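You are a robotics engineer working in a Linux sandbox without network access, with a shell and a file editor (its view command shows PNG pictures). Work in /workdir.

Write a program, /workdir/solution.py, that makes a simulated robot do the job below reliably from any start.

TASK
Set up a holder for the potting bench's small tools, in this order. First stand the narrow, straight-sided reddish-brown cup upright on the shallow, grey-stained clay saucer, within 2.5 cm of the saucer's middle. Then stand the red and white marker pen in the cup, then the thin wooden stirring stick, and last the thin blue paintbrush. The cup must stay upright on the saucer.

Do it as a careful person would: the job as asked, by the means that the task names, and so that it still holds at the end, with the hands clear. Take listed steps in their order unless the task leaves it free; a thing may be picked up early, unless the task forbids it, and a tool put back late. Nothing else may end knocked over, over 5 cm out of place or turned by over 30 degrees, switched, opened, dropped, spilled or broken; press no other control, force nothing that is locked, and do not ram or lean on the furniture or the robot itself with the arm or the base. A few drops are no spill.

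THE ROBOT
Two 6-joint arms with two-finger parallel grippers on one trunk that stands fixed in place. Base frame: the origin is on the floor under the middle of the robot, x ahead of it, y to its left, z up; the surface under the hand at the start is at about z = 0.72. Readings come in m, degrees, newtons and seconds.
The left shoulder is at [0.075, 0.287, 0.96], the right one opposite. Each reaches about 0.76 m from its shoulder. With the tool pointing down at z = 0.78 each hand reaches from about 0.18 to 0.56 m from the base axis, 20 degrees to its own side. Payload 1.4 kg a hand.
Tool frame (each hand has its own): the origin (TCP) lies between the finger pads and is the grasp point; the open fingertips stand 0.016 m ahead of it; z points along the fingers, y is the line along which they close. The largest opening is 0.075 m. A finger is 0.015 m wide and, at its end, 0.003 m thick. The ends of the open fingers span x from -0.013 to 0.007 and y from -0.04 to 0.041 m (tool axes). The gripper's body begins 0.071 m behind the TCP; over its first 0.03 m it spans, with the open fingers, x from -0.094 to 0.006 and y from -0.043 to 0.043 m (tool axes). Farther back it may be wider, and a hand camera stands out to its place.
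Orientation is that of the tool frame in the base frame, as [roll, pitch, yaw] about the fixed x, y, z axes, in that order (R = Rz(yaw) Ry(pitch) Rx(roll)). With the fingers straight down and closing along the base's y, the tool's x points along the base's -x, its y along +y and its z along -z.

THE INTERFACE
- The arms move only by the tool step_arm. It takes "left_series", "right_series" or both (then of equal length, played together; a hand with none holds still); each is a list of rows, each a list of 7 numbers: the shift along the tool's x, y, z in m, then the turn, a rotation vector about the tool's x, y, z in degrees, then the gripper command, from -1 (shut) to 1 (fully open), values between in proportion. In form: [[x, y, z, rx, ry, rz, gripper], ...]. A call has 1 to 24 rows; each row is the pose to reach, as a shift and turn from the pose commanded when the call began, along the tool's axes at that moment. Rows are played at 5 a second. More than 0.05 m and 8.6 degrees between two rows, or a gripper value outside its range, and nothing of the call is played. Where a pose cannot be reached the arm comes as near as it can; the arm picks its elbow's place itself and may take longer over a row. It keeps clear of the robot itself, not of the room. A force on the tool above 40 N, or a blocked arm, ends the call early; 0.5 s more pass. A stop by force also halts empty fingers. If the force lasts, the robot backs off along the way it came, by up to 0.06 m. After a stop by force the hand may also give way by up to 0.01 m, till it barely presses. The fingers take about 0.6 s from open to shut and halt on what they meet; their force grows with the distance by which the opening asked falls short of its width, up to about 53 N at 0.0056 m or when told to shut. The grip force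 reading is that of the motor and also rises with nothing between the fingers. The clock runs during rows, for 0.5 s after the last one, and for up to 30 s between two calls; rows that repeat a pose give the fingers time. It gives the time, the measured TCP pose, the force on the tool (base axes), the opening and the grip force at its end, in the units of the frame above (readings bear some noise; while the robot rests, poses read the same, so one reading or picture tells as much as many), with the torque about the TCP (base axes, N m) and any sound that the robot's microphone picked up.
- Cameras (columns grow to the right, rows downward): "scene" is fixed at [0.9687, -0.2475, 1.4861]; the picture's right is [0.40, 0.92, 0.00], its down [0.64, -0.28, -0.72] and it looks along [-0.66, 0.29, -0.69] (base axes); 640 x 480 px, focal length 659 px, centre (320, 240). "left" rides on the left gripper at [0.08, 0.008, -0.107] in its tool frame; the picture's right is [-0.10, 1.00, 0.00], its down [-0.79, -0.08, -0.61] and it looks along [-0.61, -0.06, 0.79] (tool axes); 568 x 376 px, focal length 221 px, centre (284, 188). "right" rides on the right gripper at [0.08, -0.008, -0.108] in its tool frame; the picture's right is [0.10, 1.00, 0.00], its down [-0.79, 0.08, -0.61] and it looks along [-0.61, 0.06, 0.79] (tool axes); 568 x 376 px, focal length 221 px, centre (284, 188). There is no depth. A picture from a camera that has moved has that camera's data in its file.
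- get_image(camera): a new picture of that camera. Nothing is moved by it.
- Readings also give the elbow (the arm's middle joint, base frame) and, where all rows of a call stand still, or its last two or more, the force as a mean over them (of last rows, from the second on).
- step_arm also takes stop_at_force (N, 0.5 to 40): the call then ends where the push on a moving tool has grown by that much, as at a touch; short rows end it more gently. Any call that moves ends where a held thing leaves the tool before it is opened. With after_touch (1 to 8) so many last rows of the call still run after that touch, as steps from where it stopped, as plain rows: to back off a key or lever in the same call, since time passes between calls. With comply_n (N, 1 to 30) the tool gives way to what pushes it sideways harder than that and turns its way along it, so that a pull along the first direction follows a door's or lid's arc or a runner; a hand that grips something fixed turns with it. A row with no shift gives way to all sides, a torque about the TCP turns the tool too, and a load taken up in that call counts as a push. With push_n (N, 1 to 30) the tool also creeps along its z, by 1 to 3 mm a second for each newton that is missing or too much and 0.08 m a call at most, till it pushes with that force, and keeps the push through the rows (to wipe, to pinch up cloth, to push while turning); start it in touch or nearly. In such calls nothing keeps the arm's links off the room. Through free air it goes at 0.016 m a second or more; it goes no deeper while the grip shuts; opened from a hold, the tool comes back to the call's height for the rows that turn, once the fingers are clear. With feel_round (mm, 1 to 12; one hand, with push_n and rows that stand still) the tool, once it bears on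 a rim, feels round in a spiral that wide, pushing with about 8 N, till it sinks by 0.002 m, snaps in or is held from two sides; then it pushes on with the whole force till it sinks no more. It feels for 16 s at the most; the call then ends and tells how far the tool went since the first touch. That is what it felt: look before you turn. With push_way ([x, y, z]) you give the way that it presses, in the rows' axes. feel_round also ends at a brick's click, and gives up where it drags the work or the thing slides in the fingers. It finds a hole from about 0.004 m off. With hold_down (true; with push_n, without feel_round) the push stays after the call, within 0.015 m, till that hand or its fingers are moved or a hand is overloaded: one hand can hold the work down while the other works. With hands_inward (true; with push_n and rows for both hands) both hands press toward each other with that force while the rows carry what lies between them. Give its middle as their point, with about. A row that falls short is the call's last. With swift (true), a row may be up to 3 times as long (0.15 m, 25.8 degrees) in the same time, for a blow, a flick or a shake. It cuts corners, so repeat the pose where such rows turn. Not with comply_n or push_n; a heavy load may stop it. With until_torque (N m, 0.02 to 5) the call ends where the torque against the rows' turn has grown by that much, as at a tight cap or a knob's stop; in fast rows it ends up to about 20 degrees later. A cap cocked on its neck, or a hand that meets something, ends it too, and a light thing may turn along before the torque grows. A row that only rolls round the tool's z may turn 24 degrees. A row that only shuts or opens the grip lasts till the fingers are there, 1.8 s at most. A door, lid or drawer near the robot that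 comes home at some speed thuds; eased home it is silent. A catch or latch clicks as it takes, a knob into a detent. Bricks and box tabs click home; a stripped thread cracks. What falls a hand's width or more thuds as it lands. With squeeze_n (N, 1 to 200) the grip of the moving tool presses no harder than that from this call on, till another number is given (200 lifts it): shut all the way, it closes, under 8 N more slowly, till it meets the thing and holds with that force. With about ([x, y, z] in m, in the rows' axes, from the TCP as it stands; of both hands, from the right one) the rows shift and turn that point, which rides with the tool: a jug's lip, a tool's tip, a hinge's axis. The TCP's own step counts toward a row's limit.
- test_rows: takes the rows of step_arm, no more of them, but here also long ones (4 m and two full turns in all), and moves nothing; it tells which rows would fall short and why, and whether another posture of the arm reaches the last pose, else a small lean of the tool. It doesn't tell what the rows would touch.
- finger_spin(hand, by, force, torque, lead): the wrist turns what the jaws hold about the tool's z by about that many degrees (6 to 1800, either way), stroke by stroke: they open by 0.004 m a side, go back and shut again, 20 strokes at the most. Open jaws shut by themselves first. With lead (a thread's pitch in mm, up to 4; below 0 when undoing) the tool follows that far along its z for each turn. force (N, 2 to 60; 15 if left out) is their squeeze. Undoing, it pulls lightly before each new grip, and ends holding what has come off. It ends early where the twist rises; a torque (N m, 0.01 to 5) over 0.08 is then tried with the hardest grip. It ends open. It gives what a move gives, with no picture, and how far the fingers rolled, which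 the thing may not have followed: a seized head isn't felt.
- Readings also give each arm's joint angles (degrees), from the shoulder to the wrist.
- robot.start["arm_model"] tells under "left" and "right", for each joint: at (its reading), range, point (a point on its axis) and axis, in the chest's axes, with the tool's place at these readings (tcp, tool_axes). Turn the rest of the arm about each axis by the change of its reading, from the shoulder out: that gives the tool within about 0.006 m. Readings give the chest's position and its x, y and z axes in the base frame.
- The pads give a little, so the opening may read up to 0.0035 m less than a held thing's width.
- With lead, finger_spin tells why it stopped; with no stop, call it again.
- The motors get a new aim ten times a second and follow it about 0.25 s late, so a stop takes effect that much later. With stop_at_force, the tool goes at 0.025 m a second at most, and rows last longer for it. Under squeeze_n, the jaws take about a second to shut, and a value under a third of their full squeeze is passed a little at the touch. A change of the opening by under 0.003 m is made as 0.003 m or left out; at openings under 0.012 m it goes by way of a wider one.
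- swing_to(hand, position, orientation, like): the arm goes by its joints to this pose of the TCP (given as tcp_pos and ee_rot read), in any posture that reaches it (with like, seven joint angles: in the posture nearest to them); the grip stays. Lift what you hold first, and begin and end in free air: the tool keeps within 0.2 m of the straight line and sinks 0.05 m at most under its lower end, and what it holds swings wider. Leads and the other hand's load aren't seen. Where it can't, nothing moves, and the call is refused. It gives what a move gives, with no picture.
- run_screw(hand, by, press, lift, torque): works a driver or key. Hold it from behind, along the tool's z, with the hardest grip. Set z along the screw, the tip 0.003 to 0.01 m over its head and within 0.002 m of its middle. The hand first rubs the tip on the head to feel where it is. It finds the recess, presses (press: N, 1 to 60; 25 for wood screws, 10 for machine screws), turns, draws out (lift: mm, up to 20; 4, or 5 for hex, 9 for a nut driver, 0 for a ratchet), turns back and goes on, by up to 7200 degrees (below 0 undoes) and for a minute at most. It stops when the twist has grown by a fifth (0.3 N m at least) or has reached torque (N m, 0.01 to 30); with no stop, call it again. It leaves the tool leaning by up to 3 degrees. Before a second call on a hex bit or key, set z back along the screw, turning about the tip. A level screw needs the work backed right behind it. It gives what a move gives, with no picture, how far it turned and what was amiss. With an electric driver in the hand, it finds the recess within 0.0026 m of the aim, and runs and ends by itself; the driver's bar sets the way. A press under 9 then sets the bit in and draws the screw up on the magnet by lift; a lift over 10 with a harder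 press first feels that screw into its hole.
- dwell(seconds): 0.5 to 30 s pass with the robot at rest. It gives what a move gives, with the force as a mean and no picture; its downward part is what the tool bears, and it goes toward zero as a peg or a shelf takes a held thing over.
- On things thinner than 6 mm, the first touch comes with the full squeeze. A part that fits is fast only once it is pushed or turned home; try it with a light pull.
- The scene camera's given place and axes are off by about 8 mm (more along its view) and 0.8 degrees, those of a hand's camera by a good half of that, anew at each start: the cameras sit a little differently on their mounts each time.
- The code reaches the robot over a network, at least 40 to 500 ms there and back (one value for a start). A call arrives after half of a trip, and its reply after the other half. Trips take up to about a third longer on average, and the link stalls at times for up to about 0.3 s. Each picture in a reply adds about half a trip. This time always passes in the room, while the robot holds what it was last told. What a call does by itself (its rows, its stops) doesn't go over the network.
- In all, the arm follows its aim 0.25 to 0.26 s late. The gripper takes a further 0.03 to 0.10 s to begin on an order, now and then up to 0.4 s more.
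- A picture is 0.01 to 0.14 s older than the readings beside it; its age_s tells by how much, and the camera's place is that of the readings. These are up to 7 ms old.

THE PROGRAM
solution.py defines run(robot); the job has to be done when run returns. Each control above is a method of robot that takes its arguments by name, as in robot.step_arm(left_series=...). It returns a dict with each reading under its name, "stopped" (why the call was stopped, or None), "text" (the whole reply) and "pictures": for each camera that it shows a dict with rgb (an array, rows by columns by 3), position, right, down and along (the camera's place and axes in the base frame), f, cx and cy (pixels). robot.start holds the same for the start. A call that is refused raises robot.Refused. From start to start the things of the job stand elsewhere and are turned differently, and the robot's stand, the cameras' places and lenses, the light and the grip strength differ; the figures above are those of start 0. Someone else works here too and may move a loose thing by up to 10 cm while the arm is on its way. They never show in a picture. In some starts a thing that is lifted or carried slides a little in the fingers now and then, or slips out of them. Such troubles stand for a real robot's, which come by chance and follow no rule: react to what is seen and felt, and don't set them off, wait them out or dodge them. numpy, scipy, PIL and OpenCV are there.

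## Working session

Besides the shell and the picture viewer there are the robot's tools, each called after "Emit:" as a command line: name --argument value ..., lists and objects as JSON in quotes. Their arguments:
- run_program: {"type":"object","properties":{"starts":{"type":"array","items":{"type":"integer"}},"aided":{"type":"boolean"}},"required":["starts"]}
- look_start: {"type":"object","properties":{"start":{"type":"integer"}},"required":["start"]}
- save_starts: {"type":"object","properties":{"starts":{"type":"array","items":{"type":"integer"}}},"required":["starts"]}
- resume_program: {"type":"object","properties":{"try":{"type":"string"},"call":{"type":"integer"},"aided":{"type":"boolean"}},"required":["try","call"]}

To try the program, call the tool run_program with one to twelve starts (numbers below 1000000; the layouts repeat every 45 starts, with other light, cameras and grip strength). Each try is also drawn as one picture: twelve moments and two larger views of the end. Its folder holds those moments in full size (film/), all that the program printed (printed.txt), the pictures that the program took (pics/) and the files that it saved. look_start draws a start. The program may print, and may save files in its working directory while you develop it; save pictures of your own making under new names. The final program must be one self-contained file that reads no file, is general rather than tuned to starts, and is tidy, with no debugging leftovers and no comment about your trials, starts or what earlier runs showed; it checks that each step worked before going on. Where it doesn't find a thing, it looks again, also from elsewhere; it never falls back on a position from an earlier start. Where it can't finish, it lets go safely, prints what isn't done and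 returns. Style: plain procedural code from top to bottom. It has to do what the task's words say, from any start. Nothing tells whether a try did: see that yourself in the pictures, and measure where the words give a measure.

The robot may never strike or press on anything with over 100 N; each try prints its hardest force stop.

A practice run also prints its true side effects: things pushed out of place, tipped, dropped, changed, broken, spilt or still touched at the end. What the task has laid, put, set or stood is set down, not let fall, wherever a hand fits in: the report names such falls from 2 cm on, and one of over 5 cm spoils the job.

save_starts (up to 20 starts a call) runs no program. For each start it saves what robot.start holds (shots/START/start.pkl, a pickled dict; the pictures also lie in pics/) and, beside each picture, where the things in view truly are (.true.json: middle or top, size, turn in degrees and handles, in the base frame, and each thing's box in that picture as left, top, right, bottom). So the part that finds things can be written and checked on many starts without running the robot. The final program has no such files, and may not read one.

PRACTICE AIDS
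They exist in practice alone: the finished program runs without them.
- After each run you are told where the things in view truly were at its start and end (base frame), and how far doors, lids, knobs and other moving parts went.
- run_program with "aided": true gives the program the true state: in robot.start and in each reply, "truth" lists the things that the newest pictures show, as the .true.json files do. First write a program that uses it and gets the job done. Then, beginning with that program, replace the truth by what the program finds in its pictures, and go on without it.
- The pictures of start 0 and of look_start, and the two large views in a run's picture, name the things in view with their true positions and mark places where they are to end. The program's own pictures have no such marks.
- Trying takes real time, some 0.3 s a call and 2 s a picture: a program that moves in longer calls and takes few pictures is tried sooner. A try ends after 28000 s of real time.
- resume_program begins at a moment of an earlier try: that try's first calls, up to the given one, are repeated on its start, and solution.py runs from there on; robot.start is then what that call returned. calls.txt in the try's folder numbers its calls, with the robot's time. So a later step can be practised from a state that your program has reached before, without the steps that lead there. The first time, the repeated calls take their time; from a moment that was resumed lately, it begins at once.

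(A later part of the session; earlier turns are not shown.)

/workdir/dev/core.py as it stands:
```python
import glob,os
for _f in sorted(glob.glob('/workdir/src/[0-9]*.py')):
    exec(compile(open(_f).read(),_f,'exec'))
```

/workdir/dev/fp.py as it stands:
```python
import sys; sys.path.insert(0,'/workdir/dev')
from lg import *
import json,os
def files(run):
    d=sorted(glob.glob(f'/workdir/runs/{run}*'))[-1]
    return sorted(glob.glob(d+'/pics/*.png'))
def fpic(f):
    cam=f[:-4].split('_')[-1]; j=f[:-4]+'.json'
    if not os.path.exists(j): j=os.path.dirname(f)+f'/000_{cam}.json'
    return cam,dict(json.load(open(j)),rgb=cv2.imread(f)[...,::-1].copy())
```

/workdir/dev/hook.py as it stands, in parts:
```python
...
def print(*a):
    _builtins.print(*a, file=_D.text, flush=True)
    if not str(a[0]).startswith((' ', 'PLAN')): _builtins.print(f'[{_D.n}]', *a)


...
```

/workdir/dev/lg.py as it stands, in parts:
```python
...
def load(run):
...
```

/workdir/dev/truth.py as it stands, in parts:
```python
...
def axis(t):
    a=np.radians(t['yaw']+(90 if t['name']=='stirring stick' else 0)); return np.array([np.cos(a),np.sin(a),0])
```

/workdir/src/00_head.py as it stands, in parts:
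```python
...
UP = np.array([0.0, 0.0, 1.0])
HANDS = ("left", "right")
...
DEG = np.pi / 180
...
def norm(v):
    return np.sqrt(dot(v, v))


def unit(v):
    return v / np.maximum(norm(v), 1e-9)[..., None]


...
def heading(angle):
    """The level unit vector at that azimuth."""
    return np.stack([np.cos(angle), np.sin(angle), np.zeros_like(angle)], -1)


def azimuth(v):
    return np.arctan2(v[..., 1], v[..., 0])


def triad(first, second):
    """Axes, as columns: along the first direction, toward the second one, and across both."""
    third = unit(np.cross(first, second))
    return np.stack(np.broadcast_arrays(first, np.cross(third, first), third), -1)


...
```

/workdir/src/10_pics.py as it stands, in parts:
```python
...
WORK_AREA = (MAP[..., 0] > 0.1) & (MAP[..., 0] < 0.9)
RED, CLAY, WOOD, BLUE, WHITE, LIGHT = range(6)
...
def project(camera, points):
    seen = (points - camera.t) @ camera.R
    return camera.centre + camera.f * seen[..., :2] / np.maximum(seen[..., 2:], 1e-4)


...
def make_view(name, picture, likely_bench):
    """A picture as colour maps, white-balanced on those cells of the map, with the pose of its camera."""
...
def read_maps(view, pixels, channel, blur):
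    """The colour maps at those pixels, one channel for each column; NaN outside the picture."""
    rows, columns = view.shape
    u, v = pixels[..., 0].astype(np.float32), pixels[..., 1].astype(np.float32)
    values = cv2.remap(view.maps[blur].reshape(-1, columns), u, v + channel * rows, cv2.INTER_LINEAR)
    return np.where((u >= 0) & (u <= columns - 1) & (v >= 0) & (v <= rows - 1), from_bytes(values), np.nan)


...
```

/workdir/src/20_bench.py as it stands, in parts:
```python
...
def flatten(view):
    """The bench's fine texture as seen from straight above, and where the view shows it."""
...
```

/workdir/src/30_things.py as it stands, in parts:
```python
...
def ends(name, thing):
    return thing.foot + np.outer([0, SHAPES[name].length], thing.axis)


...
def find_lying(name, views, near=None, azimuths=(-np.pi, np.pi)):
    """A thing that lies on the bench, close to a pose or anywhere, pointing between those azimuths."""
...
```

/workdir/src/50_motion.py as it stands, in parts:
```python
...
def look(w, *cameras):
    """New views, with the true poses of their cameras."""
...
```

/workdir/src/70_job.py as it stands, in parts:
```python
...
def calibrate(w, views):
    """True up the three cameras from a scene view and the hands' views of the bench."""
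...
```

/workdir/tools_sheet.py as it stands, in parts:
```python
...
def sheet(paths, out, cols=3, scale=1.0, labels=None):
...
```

View /workdir/runs/018_start567/film.png

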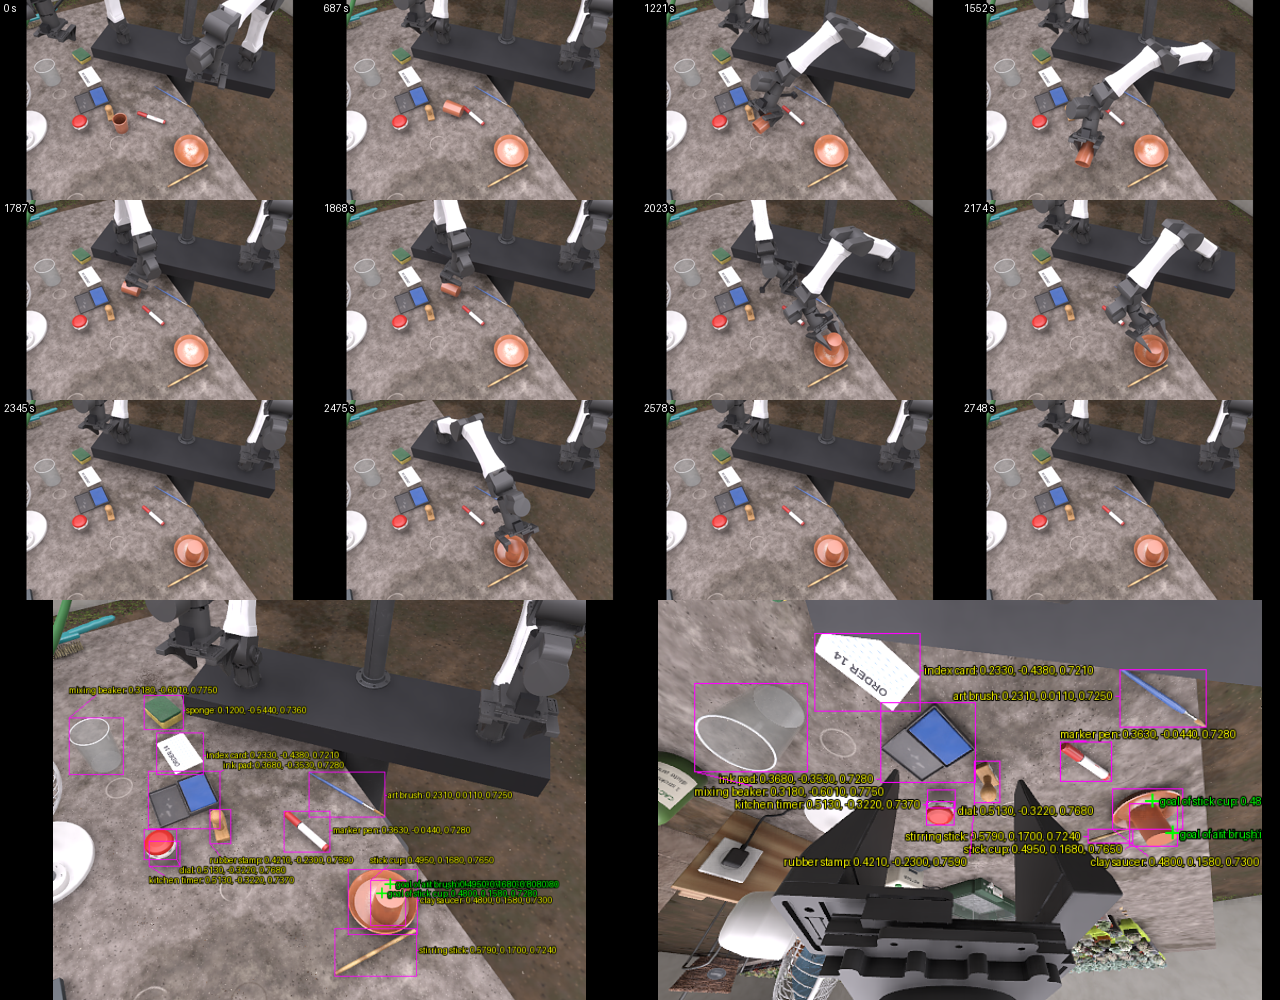

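```bash
cd /workdir && cat src/30_things.py; ls runs/018_start567/pics/*.png | wc -l; ls runs/018_start567/pics/*.png | xargs -n1 basename | sed 's/.png//; s/_scene/s/; s/_left/l/; s/_right/r/' | tr '\n' ' '; cat tools_sheet.py
```

```text
# ---------------------------------------------------------------- finding things

def sides(start, end, radii, count, channel, weight=1.0):
    """Outline samples (height, radius, angle, channel, weight) along both sides of a round body."""
    return [(start + (end - start) * k, np.interp(k, (0, 1), radii), angle, channel, weight)
            for k in (np.arange(count) + 0.5) / count for angle in (0, np.pi)]


def arc(height, radius, first, last, count, channel, weight=1.0):
    """Outline samples on a circle; 90 degrees is where it bulges toward the top in a picture."""
    return [(height, radius, angle * DEG, channel, weight) for angle in np.linspace(first, last, count)]


def shape(length, radius, tint, tint_at, outline):
    outline = np.array(outline, np.float32)
    outline[:, 4] /= np.abs(outline[:, 4]).sum()
    return Record(length=length, radius=radius, tint=tint, tint_at=tint_at, outline=outline.T)


CUP_BORE, CUP_FLOOR, SAUCER_FLOOR = 0.026, 0.005, 0.005
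SHAPES = {
    "cup": shape(0.08, 0.03, CLAY, 0.05,
                 sides(0.005, 0.078, (0.03, 0.03), 8, CLAY) + arc(0.079, 0.03, 15, 165, 7, CLAY, 0.6)
                 + arc(0.001, 0.029, 200, 340, 7, CLAY, 0.7) + arc(0.08, CUP_BORE, 10, 350, 18, LIGHT, -1)
                 + arc(0.08, 0.03, 15, 345, 12, LIGHT, 0.5)),
    "saucer": shape(0.02, 0.07, CLAY, 0.01,
                    arc(0.02, 0.07, -20, 200, 24, CLAY) + arc(0.02, 0.07, 210, 330, 10, CLAY, 0.3)
                    + arc(0.02, 0.07, 205, 335, 12, LIGHT, 0.7)),
    "marker": shape(0.135, 0.009, RED, 0.022,
                    sides(0.003, 0.044, (0.009, 0.009), 5, RED) + sides(0.05, 0.126, (0.0085, 0.0085), 7, WHITE, 0.8)
                    + sides(0.129, 0.135, (0.007, 0.007), 1, RED) + arc(0.001, 0.007, 240, 300, 3, RED)
                    + arc(0.135, 0.006, 60, 120, 3, RED)),
    "stick": shape(0.181, 0.004, WOOD, 0.09,
                   sides(0, 0.181, (0.004, 0.004), 16, WOOD) + arc(0, 0.003, 270, 270, 1, WOOD, 3)
                   + arc(0.181, 0.003, 90, 90, 1, WOOD, 3)),
    "brush": shape(0.225, 0.0045, BLUE, 0.09,
                   sides(0, 0.13, (0.0017, 0.0045), 11, BLUE) + sides(0.13, 0.165, (0.0045, 0.0037), 4, BLUE)
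                   + sides(0.199, 0.217, (0.003, 0.002), 2, WOOD) + arc(0, 0.001, 270, 270, 1, BLUE, 2)
                   + arc(0.165, 0.001, 90, 90, 1, BLUE, 4)),
}
RODS = ("marker", "stick", "brush")
CUP_DEPTH = SHAPES["cup"].length - CUP_FLOOR
SEEN, FOUND = 0.22, 0.38  # least quality of a fit where a thing is expected, and anywhere else


def ends(name, thing):
    return thing.foot + np.outer([0, SHAPES[name].length], thing.axis)


def outline_score(name, foot, axis, view, blur, sunk=0.0):
    """How well each pose's outline parts the thing's colours from the rest, from 0 to about 1.

    The lowest part of the thing, as far as it is sunk in another, does not count.
    """
    height, radius, angle, channel, weight = SHAPES[name].outline
    weight = weight * (height * axis[:, 2:] - np.minimum(SHAPES[name].length * axis[:, 2:], 0) > sunk - 1e-4)
    foot, axis = ((foot - view.t) @ view.R).astype(np.float32), (axis @ view.R).astype(np.float32)
    middle = foot + axis * (SHAPES[name].length / 2)
    sight, across = unit(middle), unit(np.cross(axis, middle))
    endwise = dot(axis, sight)[:, None]
    upward = unit(axis - endwise * sight)
    bulge = np.cross(axis, across)
    bulge *= np.where(dot(bulge, upward) < 0, -1, 1).astype(np.float32)[:, None]
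    cos, sin = np.cos(angle), np.sin(angle)
    is_side = np.abs(sin) < 1e-3
    tangent = 1 / np.sqrt(np.maximum(1 - (radius / np.maximum(np.abs(dot(foot, bulge)), 1e-3)[:, None]) ** 2, 0.5))
    sideways = radius * cos * np.where(is_side, tangent, 1)
    flat_cos = cos * (np.abs(endwise) + 0.05)
    step = (1.3 + 1.2 * blur) * middle[:, 2:] / view.f
    pair = []
    for reach in (-np.minimum(step, np.where(is_side, radius, 1)), step):
        reach = reach / np.hypot(flat_cos, sin)
        x, y, z = (foot[:, i, None] + height * axis[:, i, None] + (sideways + reach * flat_cos) * across[:, i, None]
                   + radius * sin * bulge[:, i, None] + reach * sin * upward[:, i, None] for i in range(3))
        scale = view.f / np.maximum(z, 1e-4)
        pair.append(read_maps(view, np.dstack([x * scale, y * scale]) + view.centre, channel, blur))
    inside, outside = pair
    contrast = np.where(channel == LIGHT, np.clip(2.5 * (inside - outside), -1, 1),
                        inside - np.where(channel == CLAY, 1, 1.4) * outside)
    return dot(np.nan_to_num(contrast), weight) / np.maximum(np.abs(weight).sum(1), 0.3)


def fit(name, state, views, to_pose, starts, spread, penalty, keep, sunk=0.0):
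    """The pose to_pose(x) that fits all views best, searched from the most promising starts."""
    def score(x, blur):
        foot, axis = to_pose(x)
        return sum(outline_score(name, foot, axis, view, blur, sunk) for view in views) - penalty(x)

    coarse = 2 if name in RODS else 1
    rough = in_batches(lambda x: score(x, coarse), starts, 1000)
    found = []
    for _ in range(keep):
        x = starts[np.argmax(rough)]
        found.append(climb(score, x, spread, (coarse, coarse, 1, 1, 0, 0, 0)))
        rough[norm((starts - x) / spread) < 3] = -np.inf
    x, total = climb(score, max(found, key=lambda f: f[1])[0], 0.4 * np.array(spread), (1, 0, 0, 0, 0))
    foot, axis = to_pose(x[None])
    scores = [outline_score(name, foot, axis, view, 0, sunk)[0] for view in views]
    return Record(foot=foot[0], axis=axis[0], state=state, total=total, quality=max(scores), eye=views[np.argmax(scores)].t)


def fit_near(name, state, views, to_pose, x, doubt, spread):
    """The best pose within about that doubt of x; what the views leave open stays as it is."""
    starts = x + RNG.normal(size=(3000, len(x))) * doubt * RNG.uniform(0.3, 2, (3000, 1))
    return fit(name, state, views, to_pose, starts, spread, lambda y: 0.02 * np.log1p(((y - x) / doubt) ** 2).sum(1), 2)


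def tinted_spots(name, views, height, count):
    """Random points on a level plane: those that show the thing's main colour in a view, and a thin scatter of others."""
    spots = [MAP[WORK_AREA][::5000] + (height - BENCH) * UP]
    for view in views:
        tint = from_bytes(view.maps[0, SHAPES[name].tint])
        if name in RODS:
            tint = tint - cv2.GaussianBlur(tint, (0, 0), 10)
        points = back_project(view, np.argwhere(tint > 0.3)[:, ::-1], height)
        spots.append(points[on_map(WORK_AREA, points)])
    spots = np.unique(np.round(np.concatenate(spots) / 0.002), axis=0) * 0.002
    return spots[RNG.integers(len(spots), size=count)]


def find_lying(name, views, near=None, azimuths=(-np.pi, np.pi)):
    """A thing that lies on the bench, close to a pose or anywhere, pointing between those azimuths."""
    body, spread = SHAPES[name], [0.005, 0.005, 0.04]

    def to_pose(x):
        axis = heading(x[:, 2])
        return np.c_[x[:, :2], np.full(len(x), BENCH + body.radius)] - body.tint_at * axis, axis

    if near:
        x = np.r_[(near.foot + body.tint_at * near.axis)[:2], azimuth(near.axis)]
        return fit_near(name, "lying", views, to_pose, x, [0.004, 0.004, 0.03], spread)
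    starts = np.c_[tinted_spots(name, views, BENCH + body.radius, 30000)[:, :2], RNG.uniform(*azimuths, 30000)]
    return fit(name, "lying", views, to_pose, starts, spread, lambda x: 0, 6)


def find_standing(name, views, saucer=None, near=None):
    """The cup or the saucer, upright, anywhere or close to a pose."""
    def to_pose(x):
        on_saucer = norm(x - saucer.foot[:2]) < 0.05 if saucer else np.zeros(len(x))
        return np.c_[x, BENCH + SAUCER_FLOOR * on_saucer], np.tile(UP, (len(x), 1))

    if near:
        return fit_near(name, "standing", views, to_pose, near.foot[:2], [0.006, 0.006], [0.004, 0.004])
    starts = tinted_spots(name, views, BENCH + SHAPES[name].tint_at, 12000)[:, :2]
    starts = starts + RNG.normal(size=starts.shape) * SHAPES[name].radius / 3
    return fit(name, "standing", views, to_pose, starts, [0.004, 0.004], lambda x: 0, 4)


def find_propped(name, views, flat):
    """A thing that rests on other things, from the flat pose that looks like it in one view."""
    body = SHAPES[name]
    anchor = flat.foot + body.tint_at * flat.axis
    sight = unit(flat.eye - anchor)
    frame = triad(flat.axis, sight)

    def to_pose(x):
        axis = turn(x[:, 3:] @ frame[:, 1:].T) @ flat.axis
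        return anchor + x[:, :1] * axis + x[:, 1:2] * sight + x[:, 2:3] * frame[:, 2] - body.tint_at * axis, axis

    def penalty(x):
        foot, axis = to_pose(x)
        lowest = foot[:, 2] + np.minimum(body.length * axis[:, 2], 0) - body.radius * norm(axis[:, :2]) - BENCH
        return 0.1 * len(views) ** 0.5 + 60 * np.maximum(-lowest - 0.002, 0) + 2 * np.maximum(lowest, 0)

    starts = RNG.uniform([-0.02, 0, -0.002, -0.02, -1.2], [0.02, 0.12, 0.002, 0.02, 1.2], (12000, 5))
    starts[::2] *= [1, 0.3, 1, 1, 0.3]
    return fit(name, "propped", views, to_pose, starts, [0.005, 0.004, 0.002, 0.02, 0.05], penalty, 3)


def find_in_cup(name, views, cup):
    """A rod that stands in the cup either way up, from the part that shows above the rim."""
    body = SHAPES[name]

    def to_pose(x):
        foot = cup.foot + np.c_[x[:, :2], CUP_FLOOR + np.abs(x[:, 4])]
        axis = unit(np.c_[x[:, 2:4] - x[:, :2], CUP_DEPTH - np.abs(x[:, 4])])
        flip = x[:, 5:] > 0
        return foot + flip * body.length * axis, np.where(flip, -axis, axis)

    def penalty(x):
        outside = np.maximum(np.maximum(norm(x[:, :2]), norm(x[:, 2:4])) + body.radius - CUP_BORE - 0.002, 0)
        return 60 * outside + 8 * np.abs(x[:, 4])

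    offsets = heading(RNG.uniform(0, 2 * np.pi, (4000, 2)))[..., :2] * RNG.uniform(0, 1, (4000, 2, 1)) ** 0.3
    starts = np.c_[offsets.reshape(-1, 4) * (CUP_BORE - body.radius), np.zeros(4000), RNG.choice([-1, 1], 4000)]
    return fit(name, "in cup", views, to_pose, starts, [0.004] * 4 + [0.002, 0.01], penalty, 4, CUP_DEPTH + 0.003)


def find_close(name, views, thing, pivot, across, sunk=0.0):
    """A thing close to a pose; most likely it has slid along itself or swung about the line across through the pivot."""
    frame = triad(thing.axis, across)

    def to_pose(x):
        swing = turn(x[:, 3:] @ frame[:, 1:].T)
        return pivot + swing @ (thing.foot - pivot) + x[:, :3] @ frame.T, swing @ thing.axis

    doubt = np.array([0.006, 0.003, 0.003, 0.08 if name in RODS else 0.02, 0.02])
    firm = np.array([0, 1, 1, name not in RODS, 1])
    starts = RNG.normal(size=(6000, 5)) * doubt * RNG.uniform(0.3, [3, 1.5, 1.5, 3, 1.5], (6000, 5))
    starts[::3, 0] = RNG.uniform(-0.05, 0.05, 2000)
    return fit(name, thing.state, views, to_pose, starts, [0.004, 0.002, 0.002, 0.03, 0.015],
               lambda x: 0.02 * np.log1p((x / doubt) ** 2).sum(1) + 0.01 * (x / doubt) ** 2 @ firm, 3, sunk)


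def find_anywhere(w, name, views):
    """The best fit of a thing in any state that it can be in, or None if it is not to be seen."""
    cup, found = w.things.get("cup"), []
    if name not in RODS:
        found.append(find_standing(name, views, w.things.get("saucer") if name == "cup" else None))
    elif cup and cup.state == "standing":
        found.append(find_in_cup(name, views, cup))
    if name != "saucer":
        found.append(find_lying(name, views))
        propped = find_propped(name, views, found[-1])
        if ends(name, propped)[:, 2].max() > BENCH + SHAPES[name].radius + 0.008:
            found.append(propped)
    best = max(found, key=lambda thing: thing.total)
    return best if best.quality > FOUND else None


def find_again(w, name, views):
    """A thing where it was, or where someone has put it since, or None if it is not to be seen."""
    old = w.things[name]
    if old.state == "in cup":
        near = elsewhere = find_in_cup(name, views, w.things["cup"])
    elif old.state == "propped":
        near = elsewhere = find_close(name, views, old, ends(name, old).mean(0), np.cross(old.axis, UP))
    elif old.state == "lying":
        same_way_round = azimuth(old.axis) + np.array([-np.pi, np.pi]) / 2
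        near, elsewhere = find_lying(name, views, old), find_lying(name, views, azimuths=same_way_round)
    else:
        saucer = w.things["saucer"] if name == "cup" else None
        near, elsewhere = find_standing(name, views, saucer, old), find_standing(name, views, saucer)
    if elsewhere.quality > FOUND and elsewhere.total > near.total + 0.1:
        return elsewhere
    return near if near.quality > SEEN else None
384
000l 000r 000s 006s 008l 011l 013l 016l 018l 022l 026r 029r 031r 034r 036r 040r 043s 047l 048s 050l 051s 056s 057l 065s 067l 070l 072l 075l 077l 081l 084r 087r 089r 091r 095r 097s 101l 102s 104l 105s 109s 110l 117s 118r 119l 132l 133s 136s 138l 140l 142l 144l 147l 150l 153r 156r 158r 160r 162r 166r 168s 172l 173s 175l 176s 180s 181l 188s 189r 190l 193s 194r 195l 208l 209s 212s 214l 216l 218l 220l 222l 226l 229r 231r 233r 235r 238r 241s 245r 246s 248r 249s 253s 254r 261s 263l 265l 267l 269l 271l 274l 278r 280r 282r 284r 287r 289s 292l 293s 295l 296s 300s 301l 306s 307r 308l 312s 313r 314l 317s 318r 319l 321s 322r 323l 334l 335s 338s 340l 342l 344l 346l 348l 351l 354r 356r 359r 361r 365r 368r 370s 373l 374s 377l 378s 382s 383l 389s 390r 391l 402l 403s 406s 408l 410l 412l 414l 417l 420r 422r 424r 426r 429r 432s 435l 436s 439l 440s 444s 445l 451s 452r 453l 456s 457r 458l 472l 473s 476s 478l 480l 482l 484l 486l 489r 491r 493r 495r 498r 500s 503l 504s 506l 507s 516s 518l 520l 522l 524l 526l 529l 532r 534r 536r 538r 541r 543s 546l 547s 549l 550s 554s 555l 561s 562r 563l 574l 575s 578s 580l 582l 584l 586l 588l 591l 594r 596r 598r 600r 603r 605s 607r 608s 610r 611s 615s 616r 623r 624s 627s 630r 631s 633r 634s 638s 639r 646r 647s 649s 651r 652s 654r 655s 659s 660r 667r 668s 670s 671s 673l 675l 677l 679l 681l 684l 687r 689r 691r 693r 696r 698s 701l 702s 704l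 705s 709s 710l 716s 717r 718l 721s 722r 723l 725s 726r 727l 732s 733r 738s 740l 742l 744l 746l 748l 751l 754r 756r 758r 760r 763r 765s 768l 769s 773s 775l 777l 779l 781l 783l 786l 789r 791r 793r 795r 798r 800s 801s 803l 805l 807l 809l 811l 814l 817r 819r 821r 823r 826r 828s 829s 831l 833l 835l 837l 839l 842l 845r 847r 849r 851r 853r 855s 858r 859s 861r 862s 866s 868l 870l 872l 874l 877l 880r 882r 884r 886r 888r 890s 891s 893l 895l 897l 899l 901l 904l 907r 909r 911r 913r 915r 917s 918s 920l 922l 924l 926l 928l 931l 934r 936r 938r 940r 943r 945s import sys, cv2, numpy as np
def sheet(paths, out, cols=3, scale=1.0, labels=None):
    ims=[]
    for i,p in enumerate(paths):
        im=cv2.imread(p) if isinstance(p,str) else p.copy()
        if scale!=1: im=cv2.resize(im,None,fx=scale,fy=scale,interpolation=cv2.INTER_AREA if scale<1 else cv2.INTER_CUBIC)
        if labels: cv2.putText(im,str(labels[i]),(4,18),0,0.6,(0,255,255),2)
        ims.append(im)
    h=max(i.shape[0] for i in ims); w=max(i.shape[1] for i in ims)
    rows=(len(ims)+cols-1)//cols
    S=np.zeros((rows*h,cols*w,3),np.uint8)
    for i,im in enumerate(ims):
        r,c=divmod(i,cols); S[r*h:r*h+im.shape[0],c*w:c*w+im.shape[1]]=im
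    cv2.imwrite(out,S)
if __name__=='__main__':
    for k in range(4):
        ids=list(range(k*12,k*12+12))
        sheet([f'shots/{i}/pics/000_scene.png' for i in ids],f'tmp/sheet{k}.png',4,0.75,ids)
```

```bash
cd /workdir && mkdir -p keep && cp -r runs/018_start567 keep/ && cat > dev/seq.py <<'E'
import sys; sys.path.insert(0,'/workdir/dev')
from fp import *
def crop(f,size=320,box=(120,120,440,440)):
    im=cv2.imread(f)
    if 'scene' in f: im=im[box[1]:box[3],box[0]:box[2]]
    else: im=im[0:376,96:472]
    return cv2.resize(im,(size,size),interpolation=cv2.INTER_CUBIC)
if __name__=='__main__':
    d=sys.argv[1]; names=sys.argv[2].split()
    full={'s':'scene','l':'left','r':'right'}
    box=eval(sys.argv[3]) if len(sys.argv)>3 else (120,120,440,440)
    sheet([crop(f'{d}/pics/{n[:-1]}_{full[n[-1]]}.png',300,box) for n in names],'/workdir/tmp/a.png',6,1,names)
E
python3 dev/seq.py keep/018_start567 "043s 050l 051s 056s 057l 065s 102s 104l 109s 110l 117s 118r 119l 132l 133s 136s 175l 180s 181l 188s 189r 193s 194r 209s"; sed -n 40,66p keep/018_start567/calls.txt | tr '\n' ';'
```

```text
40 133.8 s get_image;41 134.4 s get_image;42 139.4 s step_arm;43 141.6 s step_arm;44 144.5 s step_arm;45 144.6 s get_image;46 144.8 s get_image;47 149.3 s step_arm;48 150.1 s swing_to;49 151.5 s step_arm;50 153.8 s step_arm;51 157.2 s step_arm;52 160.6 s step_arm;53 160.7 s get_image;54 164.5 s step_arm;55 164.6 s get_image;56 169.2 s step_arm;57 169.3 s get_image;58 173.2 s step_arm;59 173.2 s get_image;60 178.3 s step_arm;61 178.4 s get_image;62 182.2 s step_arm;63 182.3 s get_image;64 186.8 s step_arm;65 190.6 s step_arm;66 190.6 s get_image;
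```

View /workdir/tmp/a.png

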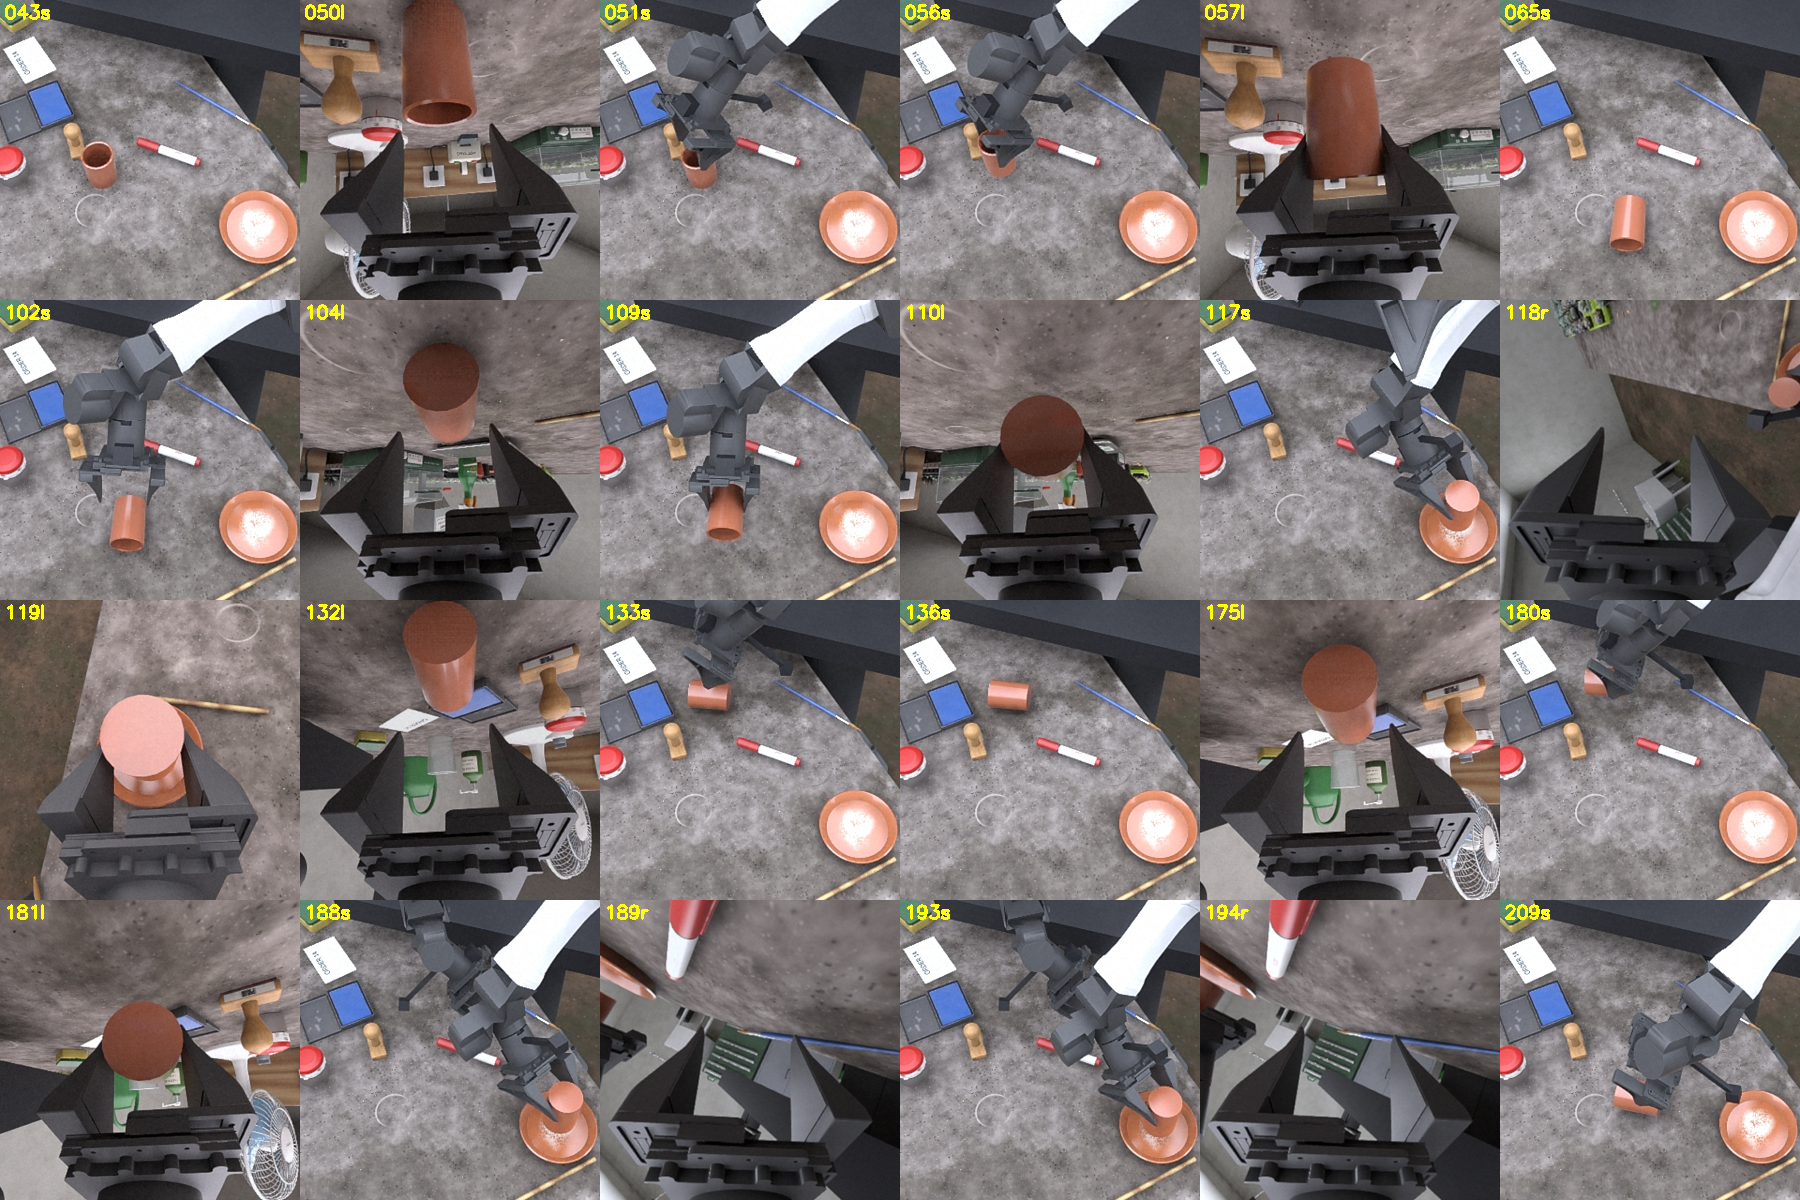

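```bash
cd /workdir && python3 dev/seq.py keep/018_start567 "212s 245r 248r 253s 254r 261s 295l 300s 321s 335s 377l 403s 439l 456s 473s 500s 503l 504s 506l 507s 516s 546l 549l 554s 575s 610r 624s 633r 647s 668s"; cp tmp/a.png tmp/b.png; python3 dev/seq.py keep/018_start567 "671s 704l 709s 710l 716s 717r 718l 725s 726r 727l 732s 738s"; ls -la runs/*/log.pkl | awk '{print $9, int($5/1e6)}' | tr '\n' ' '; cat dev/scen.py
```

```text
runs/009_start121/log.pkl 37 runs/009_start123/log.pkl 36 runs/010_start102/log.pkl 38 runs/010_start110/log.pkl 38 runs/012_start184/log.pkl 37 runs/012_start186/log.pkl 37 runs/012_start189/log.pkl 38 runs/012_start191/log.pkl 37 runs/012_start194/log.pkl 38 runs/012_start195/log.pkl 38 

_S = Record(tipped=False, propped=False)
_do_step = do_step


def do_step(w, name, least):
    global grasp
    rod = RODS[int(1e4 * abs(w.robot.start['left_tcp_pos'][0])) % 3]
    if name == 'cup' and not _S.tipped:
        g = grasp
        def lying(*a):
            load, pose = g(*a); load.state = 'lying'; return load, pose
        grasp = lying
        try:
            plan = plan_transfer(w, 'cup', 'bench')
            if plan:
                w.busy = plan.hand
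                take(w, w.arms[plan.hand], 'cup', plan)
        finally:
            grasp = g
        _S.tipped = True
        withdraw(w)
        raise Trouble(f'SCENARIO cup laid on its side {bool(plan)}')
    if name == rod and not _S.propped:
        plan = plan_transfer(w, name, 'bench')
        w.busy = plan.hand
        arm = w.arms[plan.hand]
        take(w, arm, name, plan)
        _S.propped = True
        best = []
        for a in np.arange(0, 6.28, 0.2):
            for s in (0, np.pi):
                mid = w.things['saucer'].foot[:2] + heading(a)[:2] * (0.045 + SHAPES[name].length / 2)
                pose, _, value = goal_on_bench(w, arm.load, np.r_[a + s, mid])
                q = inverse(arm.hand, *raised(pose, 0.03))
                far = mid + heading(a)[:2] * SHAPES[name].length / 2
                inland = w.open_bench[tuple(((far - MAP[0, 0, :2]) / MAP_STEP).astype(int).clip(0, 600))]
                best.append((min(joint_room(q) / (15 * DEG), room(w, arm.hand, q, 0.03, resting_spheres(OTHER[arm.hand]), arm.load), inland / 0.03), len(best), pose))
        print('SCENARIO margin', max(best)[0])
        travel(w, arm, raised(max(best)[2], 0.06))
        let_go(w)
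        raise Trouble(f'SCENARIO {name} propped')
    _do_step(w, name, least)
```

View /workdir/tmp/b.png

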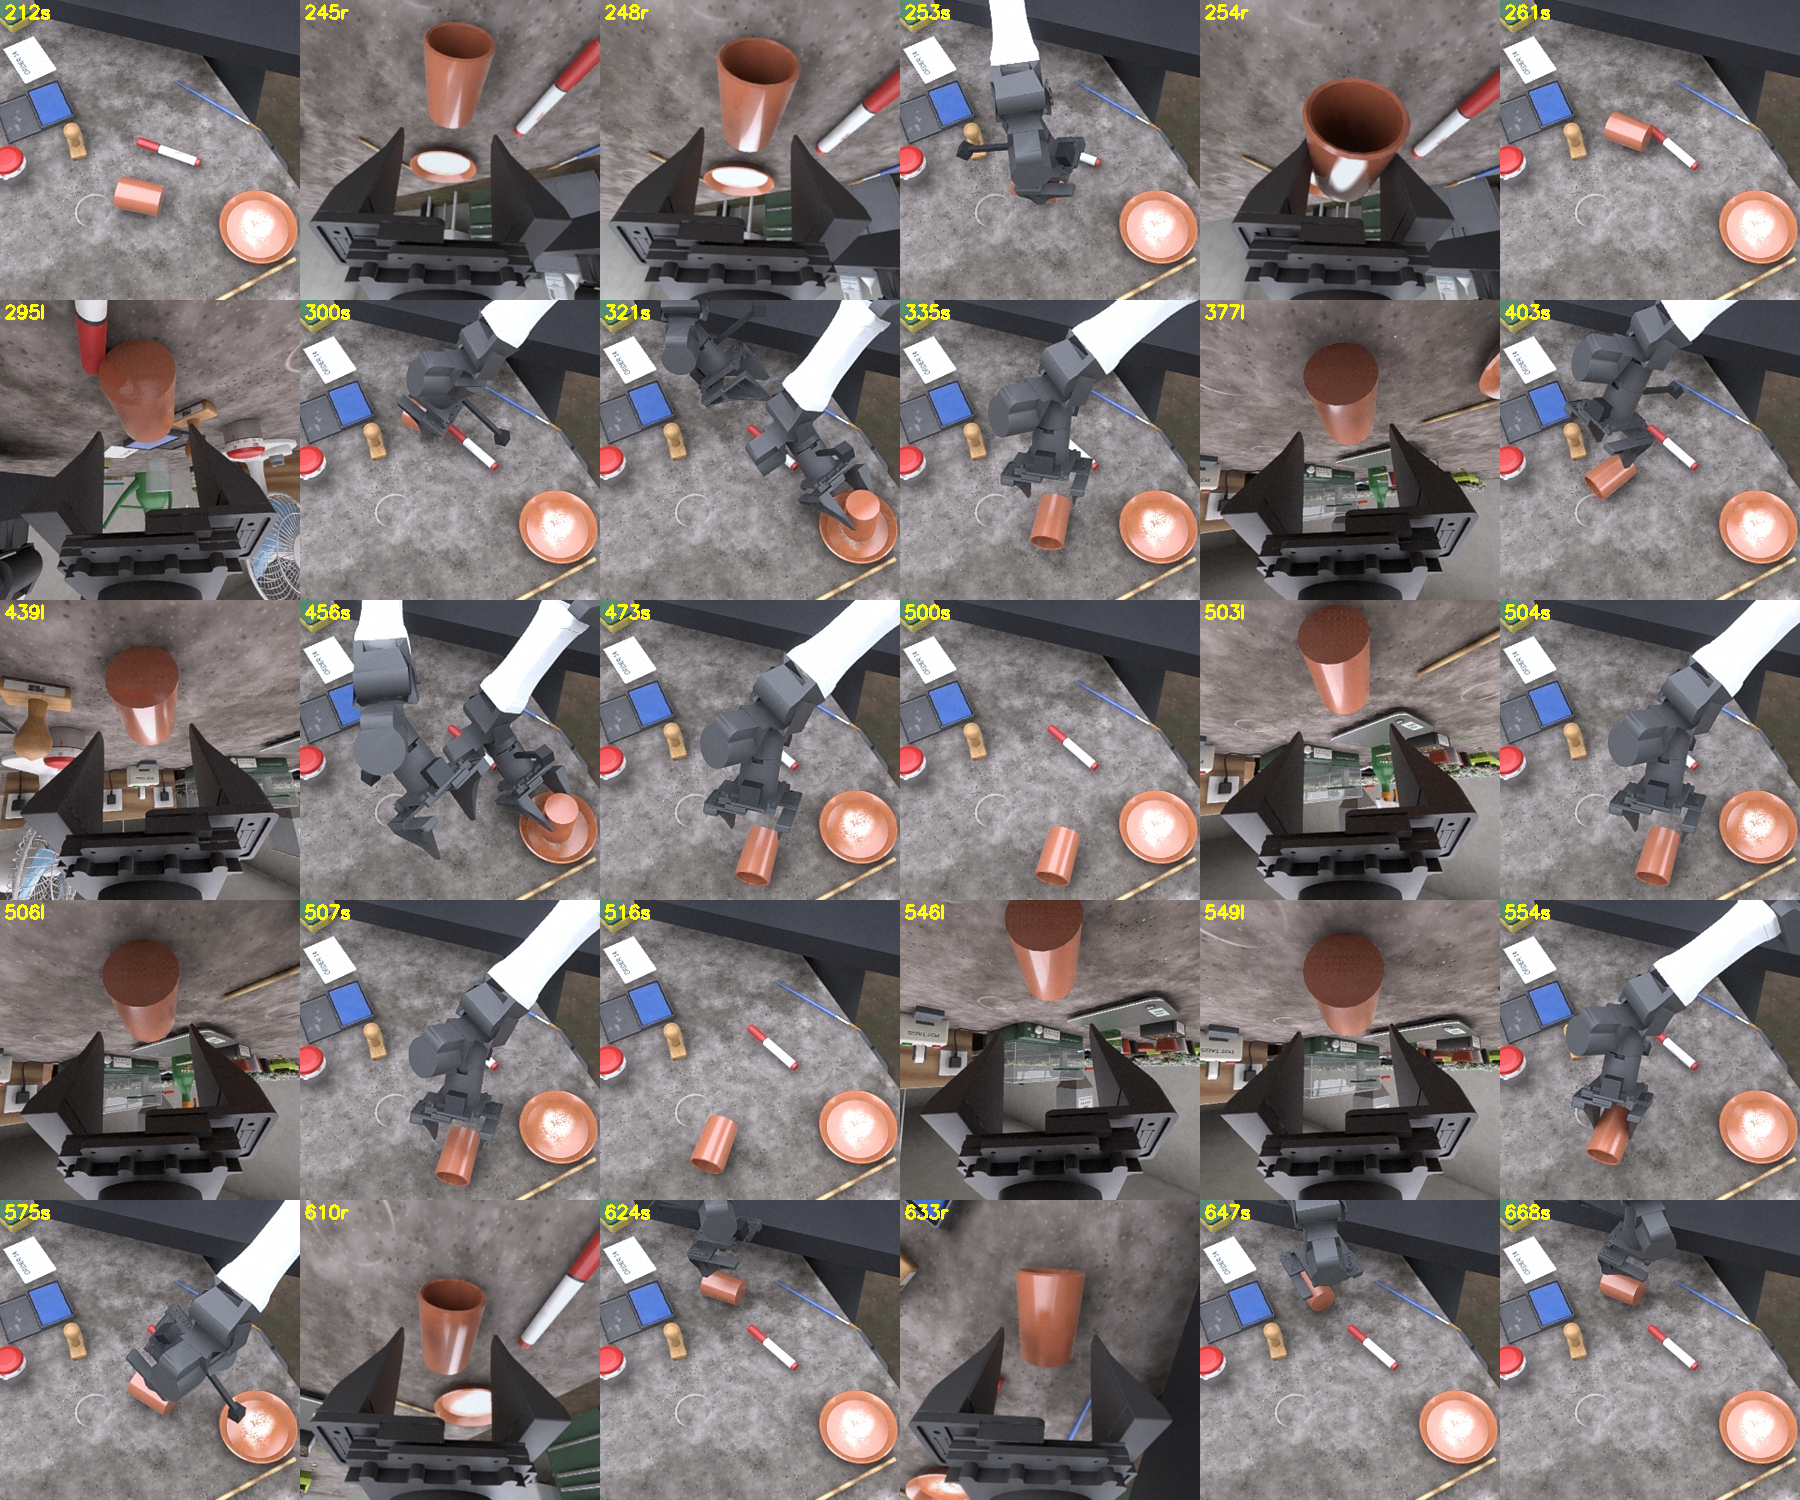

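```bash
cd /workdir && cat > dev/rp.py <<'E'
import sys; sys.path.insert(0,'/workdir/dev')
from fp import *
import core
def new_world(d):
    F=sorted(glob.glob(d+'/pics/*.png'))
    w=Record(arms={},things={},calibrated=False,scene=make_view('scene',fpic(d+'/pics/000_scene.png')[1],WORK_AREA))
    for hand,sg in zip(HANDS,(1,-1)):
        a=unit(np.array([-0.61,-0.06*sg,0.79])); r=unit(np.array([-0.10*sg,1,0])); r=unit(r-a*(r@a))
        m=(np.array([0.08,0.008*sg,-0.107]),np.stack([r,np.cross(a,r),a],1))
        w.arms[hand]=Record(hand=hand,mount=m,lens=m[0],sights=[])
    return w,F[3:]
def see(w,f):
    c,p=fpic(f)
    w.robot=Record(get_image=lambda camera:{'pictures':{c:p}})
    v=look(w,c)[0]; v.rgb=p['rgb']; v.tag=os.path.basename(f)[:3]+c[0]; return v
def surveys(F):
    s=''.join(os.path.basename(f)[4] for f in F)
    import re
    return [(m.start(),m.start()+len(m.group(1))) for m in re.finditer('(?=(sl{4,6}r{4,6}s))',s)]
def replay(d):
    w,F=new_world(d)
    for a,b in surveys(F):
        views=[see(w,F[a])]
        if not w.calibrated: w.map=flatten(views[0])
        views+=[see(w,f) for f in F[a+1:b-1]]
        if not w.calibrated: calibrate(w,views)
        views.append(see(w,F[b-1]))
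        for arm in w.arms.values(): arm.sights=arm.sights[-14:]
        yield w,views,F[b:]
E
cat > dev/t_end.py <<'E'
import sys; sys.path.insert(0,'/workdir/dev')
from rp import *
out=[]
for k,(w,views,rest) in enumerate(replay(sys.argv[1])):
    if k==0: continue
    if k>11: break
    cup=find_lying('cup',views)
    more=[see(w,f) for f in rest[:4]]
    print(k,views[0].tag,ends('cup',cup).mean(0),azimuth(cup.axis)/DEG,cup.quality,cup.total,flush=True)
    for v in views+more: v.bench_coloured=None
    out.append((cup,views,more))
    pickle.dump(out[-1],open(f'/workdir/tmp/end_{k}.pkl','wb'))
E
time python3 dev/t_end.py keep/018_start567
```

```text
1 065s [ 0.55 -0.06  0.75] -163.69728289511733 0.6181975832141561 4.859776191995716
2 136s [ 0.3  -0.21  0.75] 101.00542434100734 0.47687374650681846 3.8612730644175457
3 212s [ 0.5  -0.06  0.75] -85.63626366762715 0.6003971728142787 3.6845520743674864
4 261s [ 0.37 -0.13  0.75] 83.37229925840087 0.4895519588662544 3.7445520681440887
5 338s [ 0.54 -0.02  0.75] -171.73087875148215 0.6574542083449535 6.276660152710235
6 406s [ 0.47 -0.13  0.75] 152.26233808446858 0.5624745641889377 4.129786345695579
7 476s [0.59 0.01 0.75] -176.4546232958372 0.603727114611569 5.290835250528992
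8 516s [ 0.6  -0.07  0.75] -178.54813902528966 0.6088594962863058 4.846629536057284
9 578s [ 0.48 -0.04  0.75] -108.09272141836597 0.6328309817033271 4.349287357850953
10 671s [ 0.27 -0.19  0.75] 80.97636416130132 0.5156110180102862 2.777627408178893
11 738s [0.51 0.17 0.75] -178.2112112376411 0.21709776850133686 1.5735947755887985
real	3m25.189s
user	3m31.167s
sys	0m6.291s
```

```bash
cd /workdir && cat > dev/t_end2.py <<'E'
import sys; sys.path.insert(0,'/workdir/dev')
from rp import *
truth={1:0,2:0,3:1,4:0,5:0,6:0,7:0,8:0,9:1,10:0}  # index of the end that is the mouth
ims=[];lab=[];rows=[]
for k,m in truth.items():
    cup,views,more=pickle.load(open(f'/workdir/tmp/end_{k}.pkl','rb'))
    T=triad(cup.axis,UP)
    disc=np.concatenate([r*heading(np.arange(12)*30*DEG)@T[:,[1,2,0]].T for r in (0.009,0.018)])
    for v in views+more:
        for e,(end,way) in enumerate(zip(ends('cup',cup),(-1,1))):
            facing=way*cup.axis@unit(v.t-end); size=facing*v.f/norm(v.t-end)*0.012
            if size<1.5: continue
            px=project(v,end+disc)[None]
            clay=read_maps(v,px,CLAY,0); L=read_maps(v,px,LIGHT,0); L1=read_maps(v,px,LIGHT,1)
            if not np.isfinite(clay).all(): continue
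            g=np.linspace(-0.04,0.04,120); P=end+g[None,:,None]*T[:,2]-g[:,None,None]*T[:,1]
            im=cv2.remap(np.ascontiguousarray(v.rgb[...,::-1]),project(v,P).astype(np.float32),None,cv2.INTER_LINEAR)
            cv2.putText(im,f"{'M' if e==m else 'B'} {L1.std():.3f}",(2,12),0,0.45,(0,255,255),1); cv2.putText(im,f"{v.tag} s{size:.1f} c{clay.min():.1f}",(2,116),0,0.4,(0,255,255),1)
            rows.append((e==m,L1.std(),im))
rows.sort(key=lambda r:r[:2]); print(len(rows))
sheet([r[2] for r in rows],'/workdir/tmp/a.png',14)
E
python3 dev/t_end2.py
```

```text
116
```

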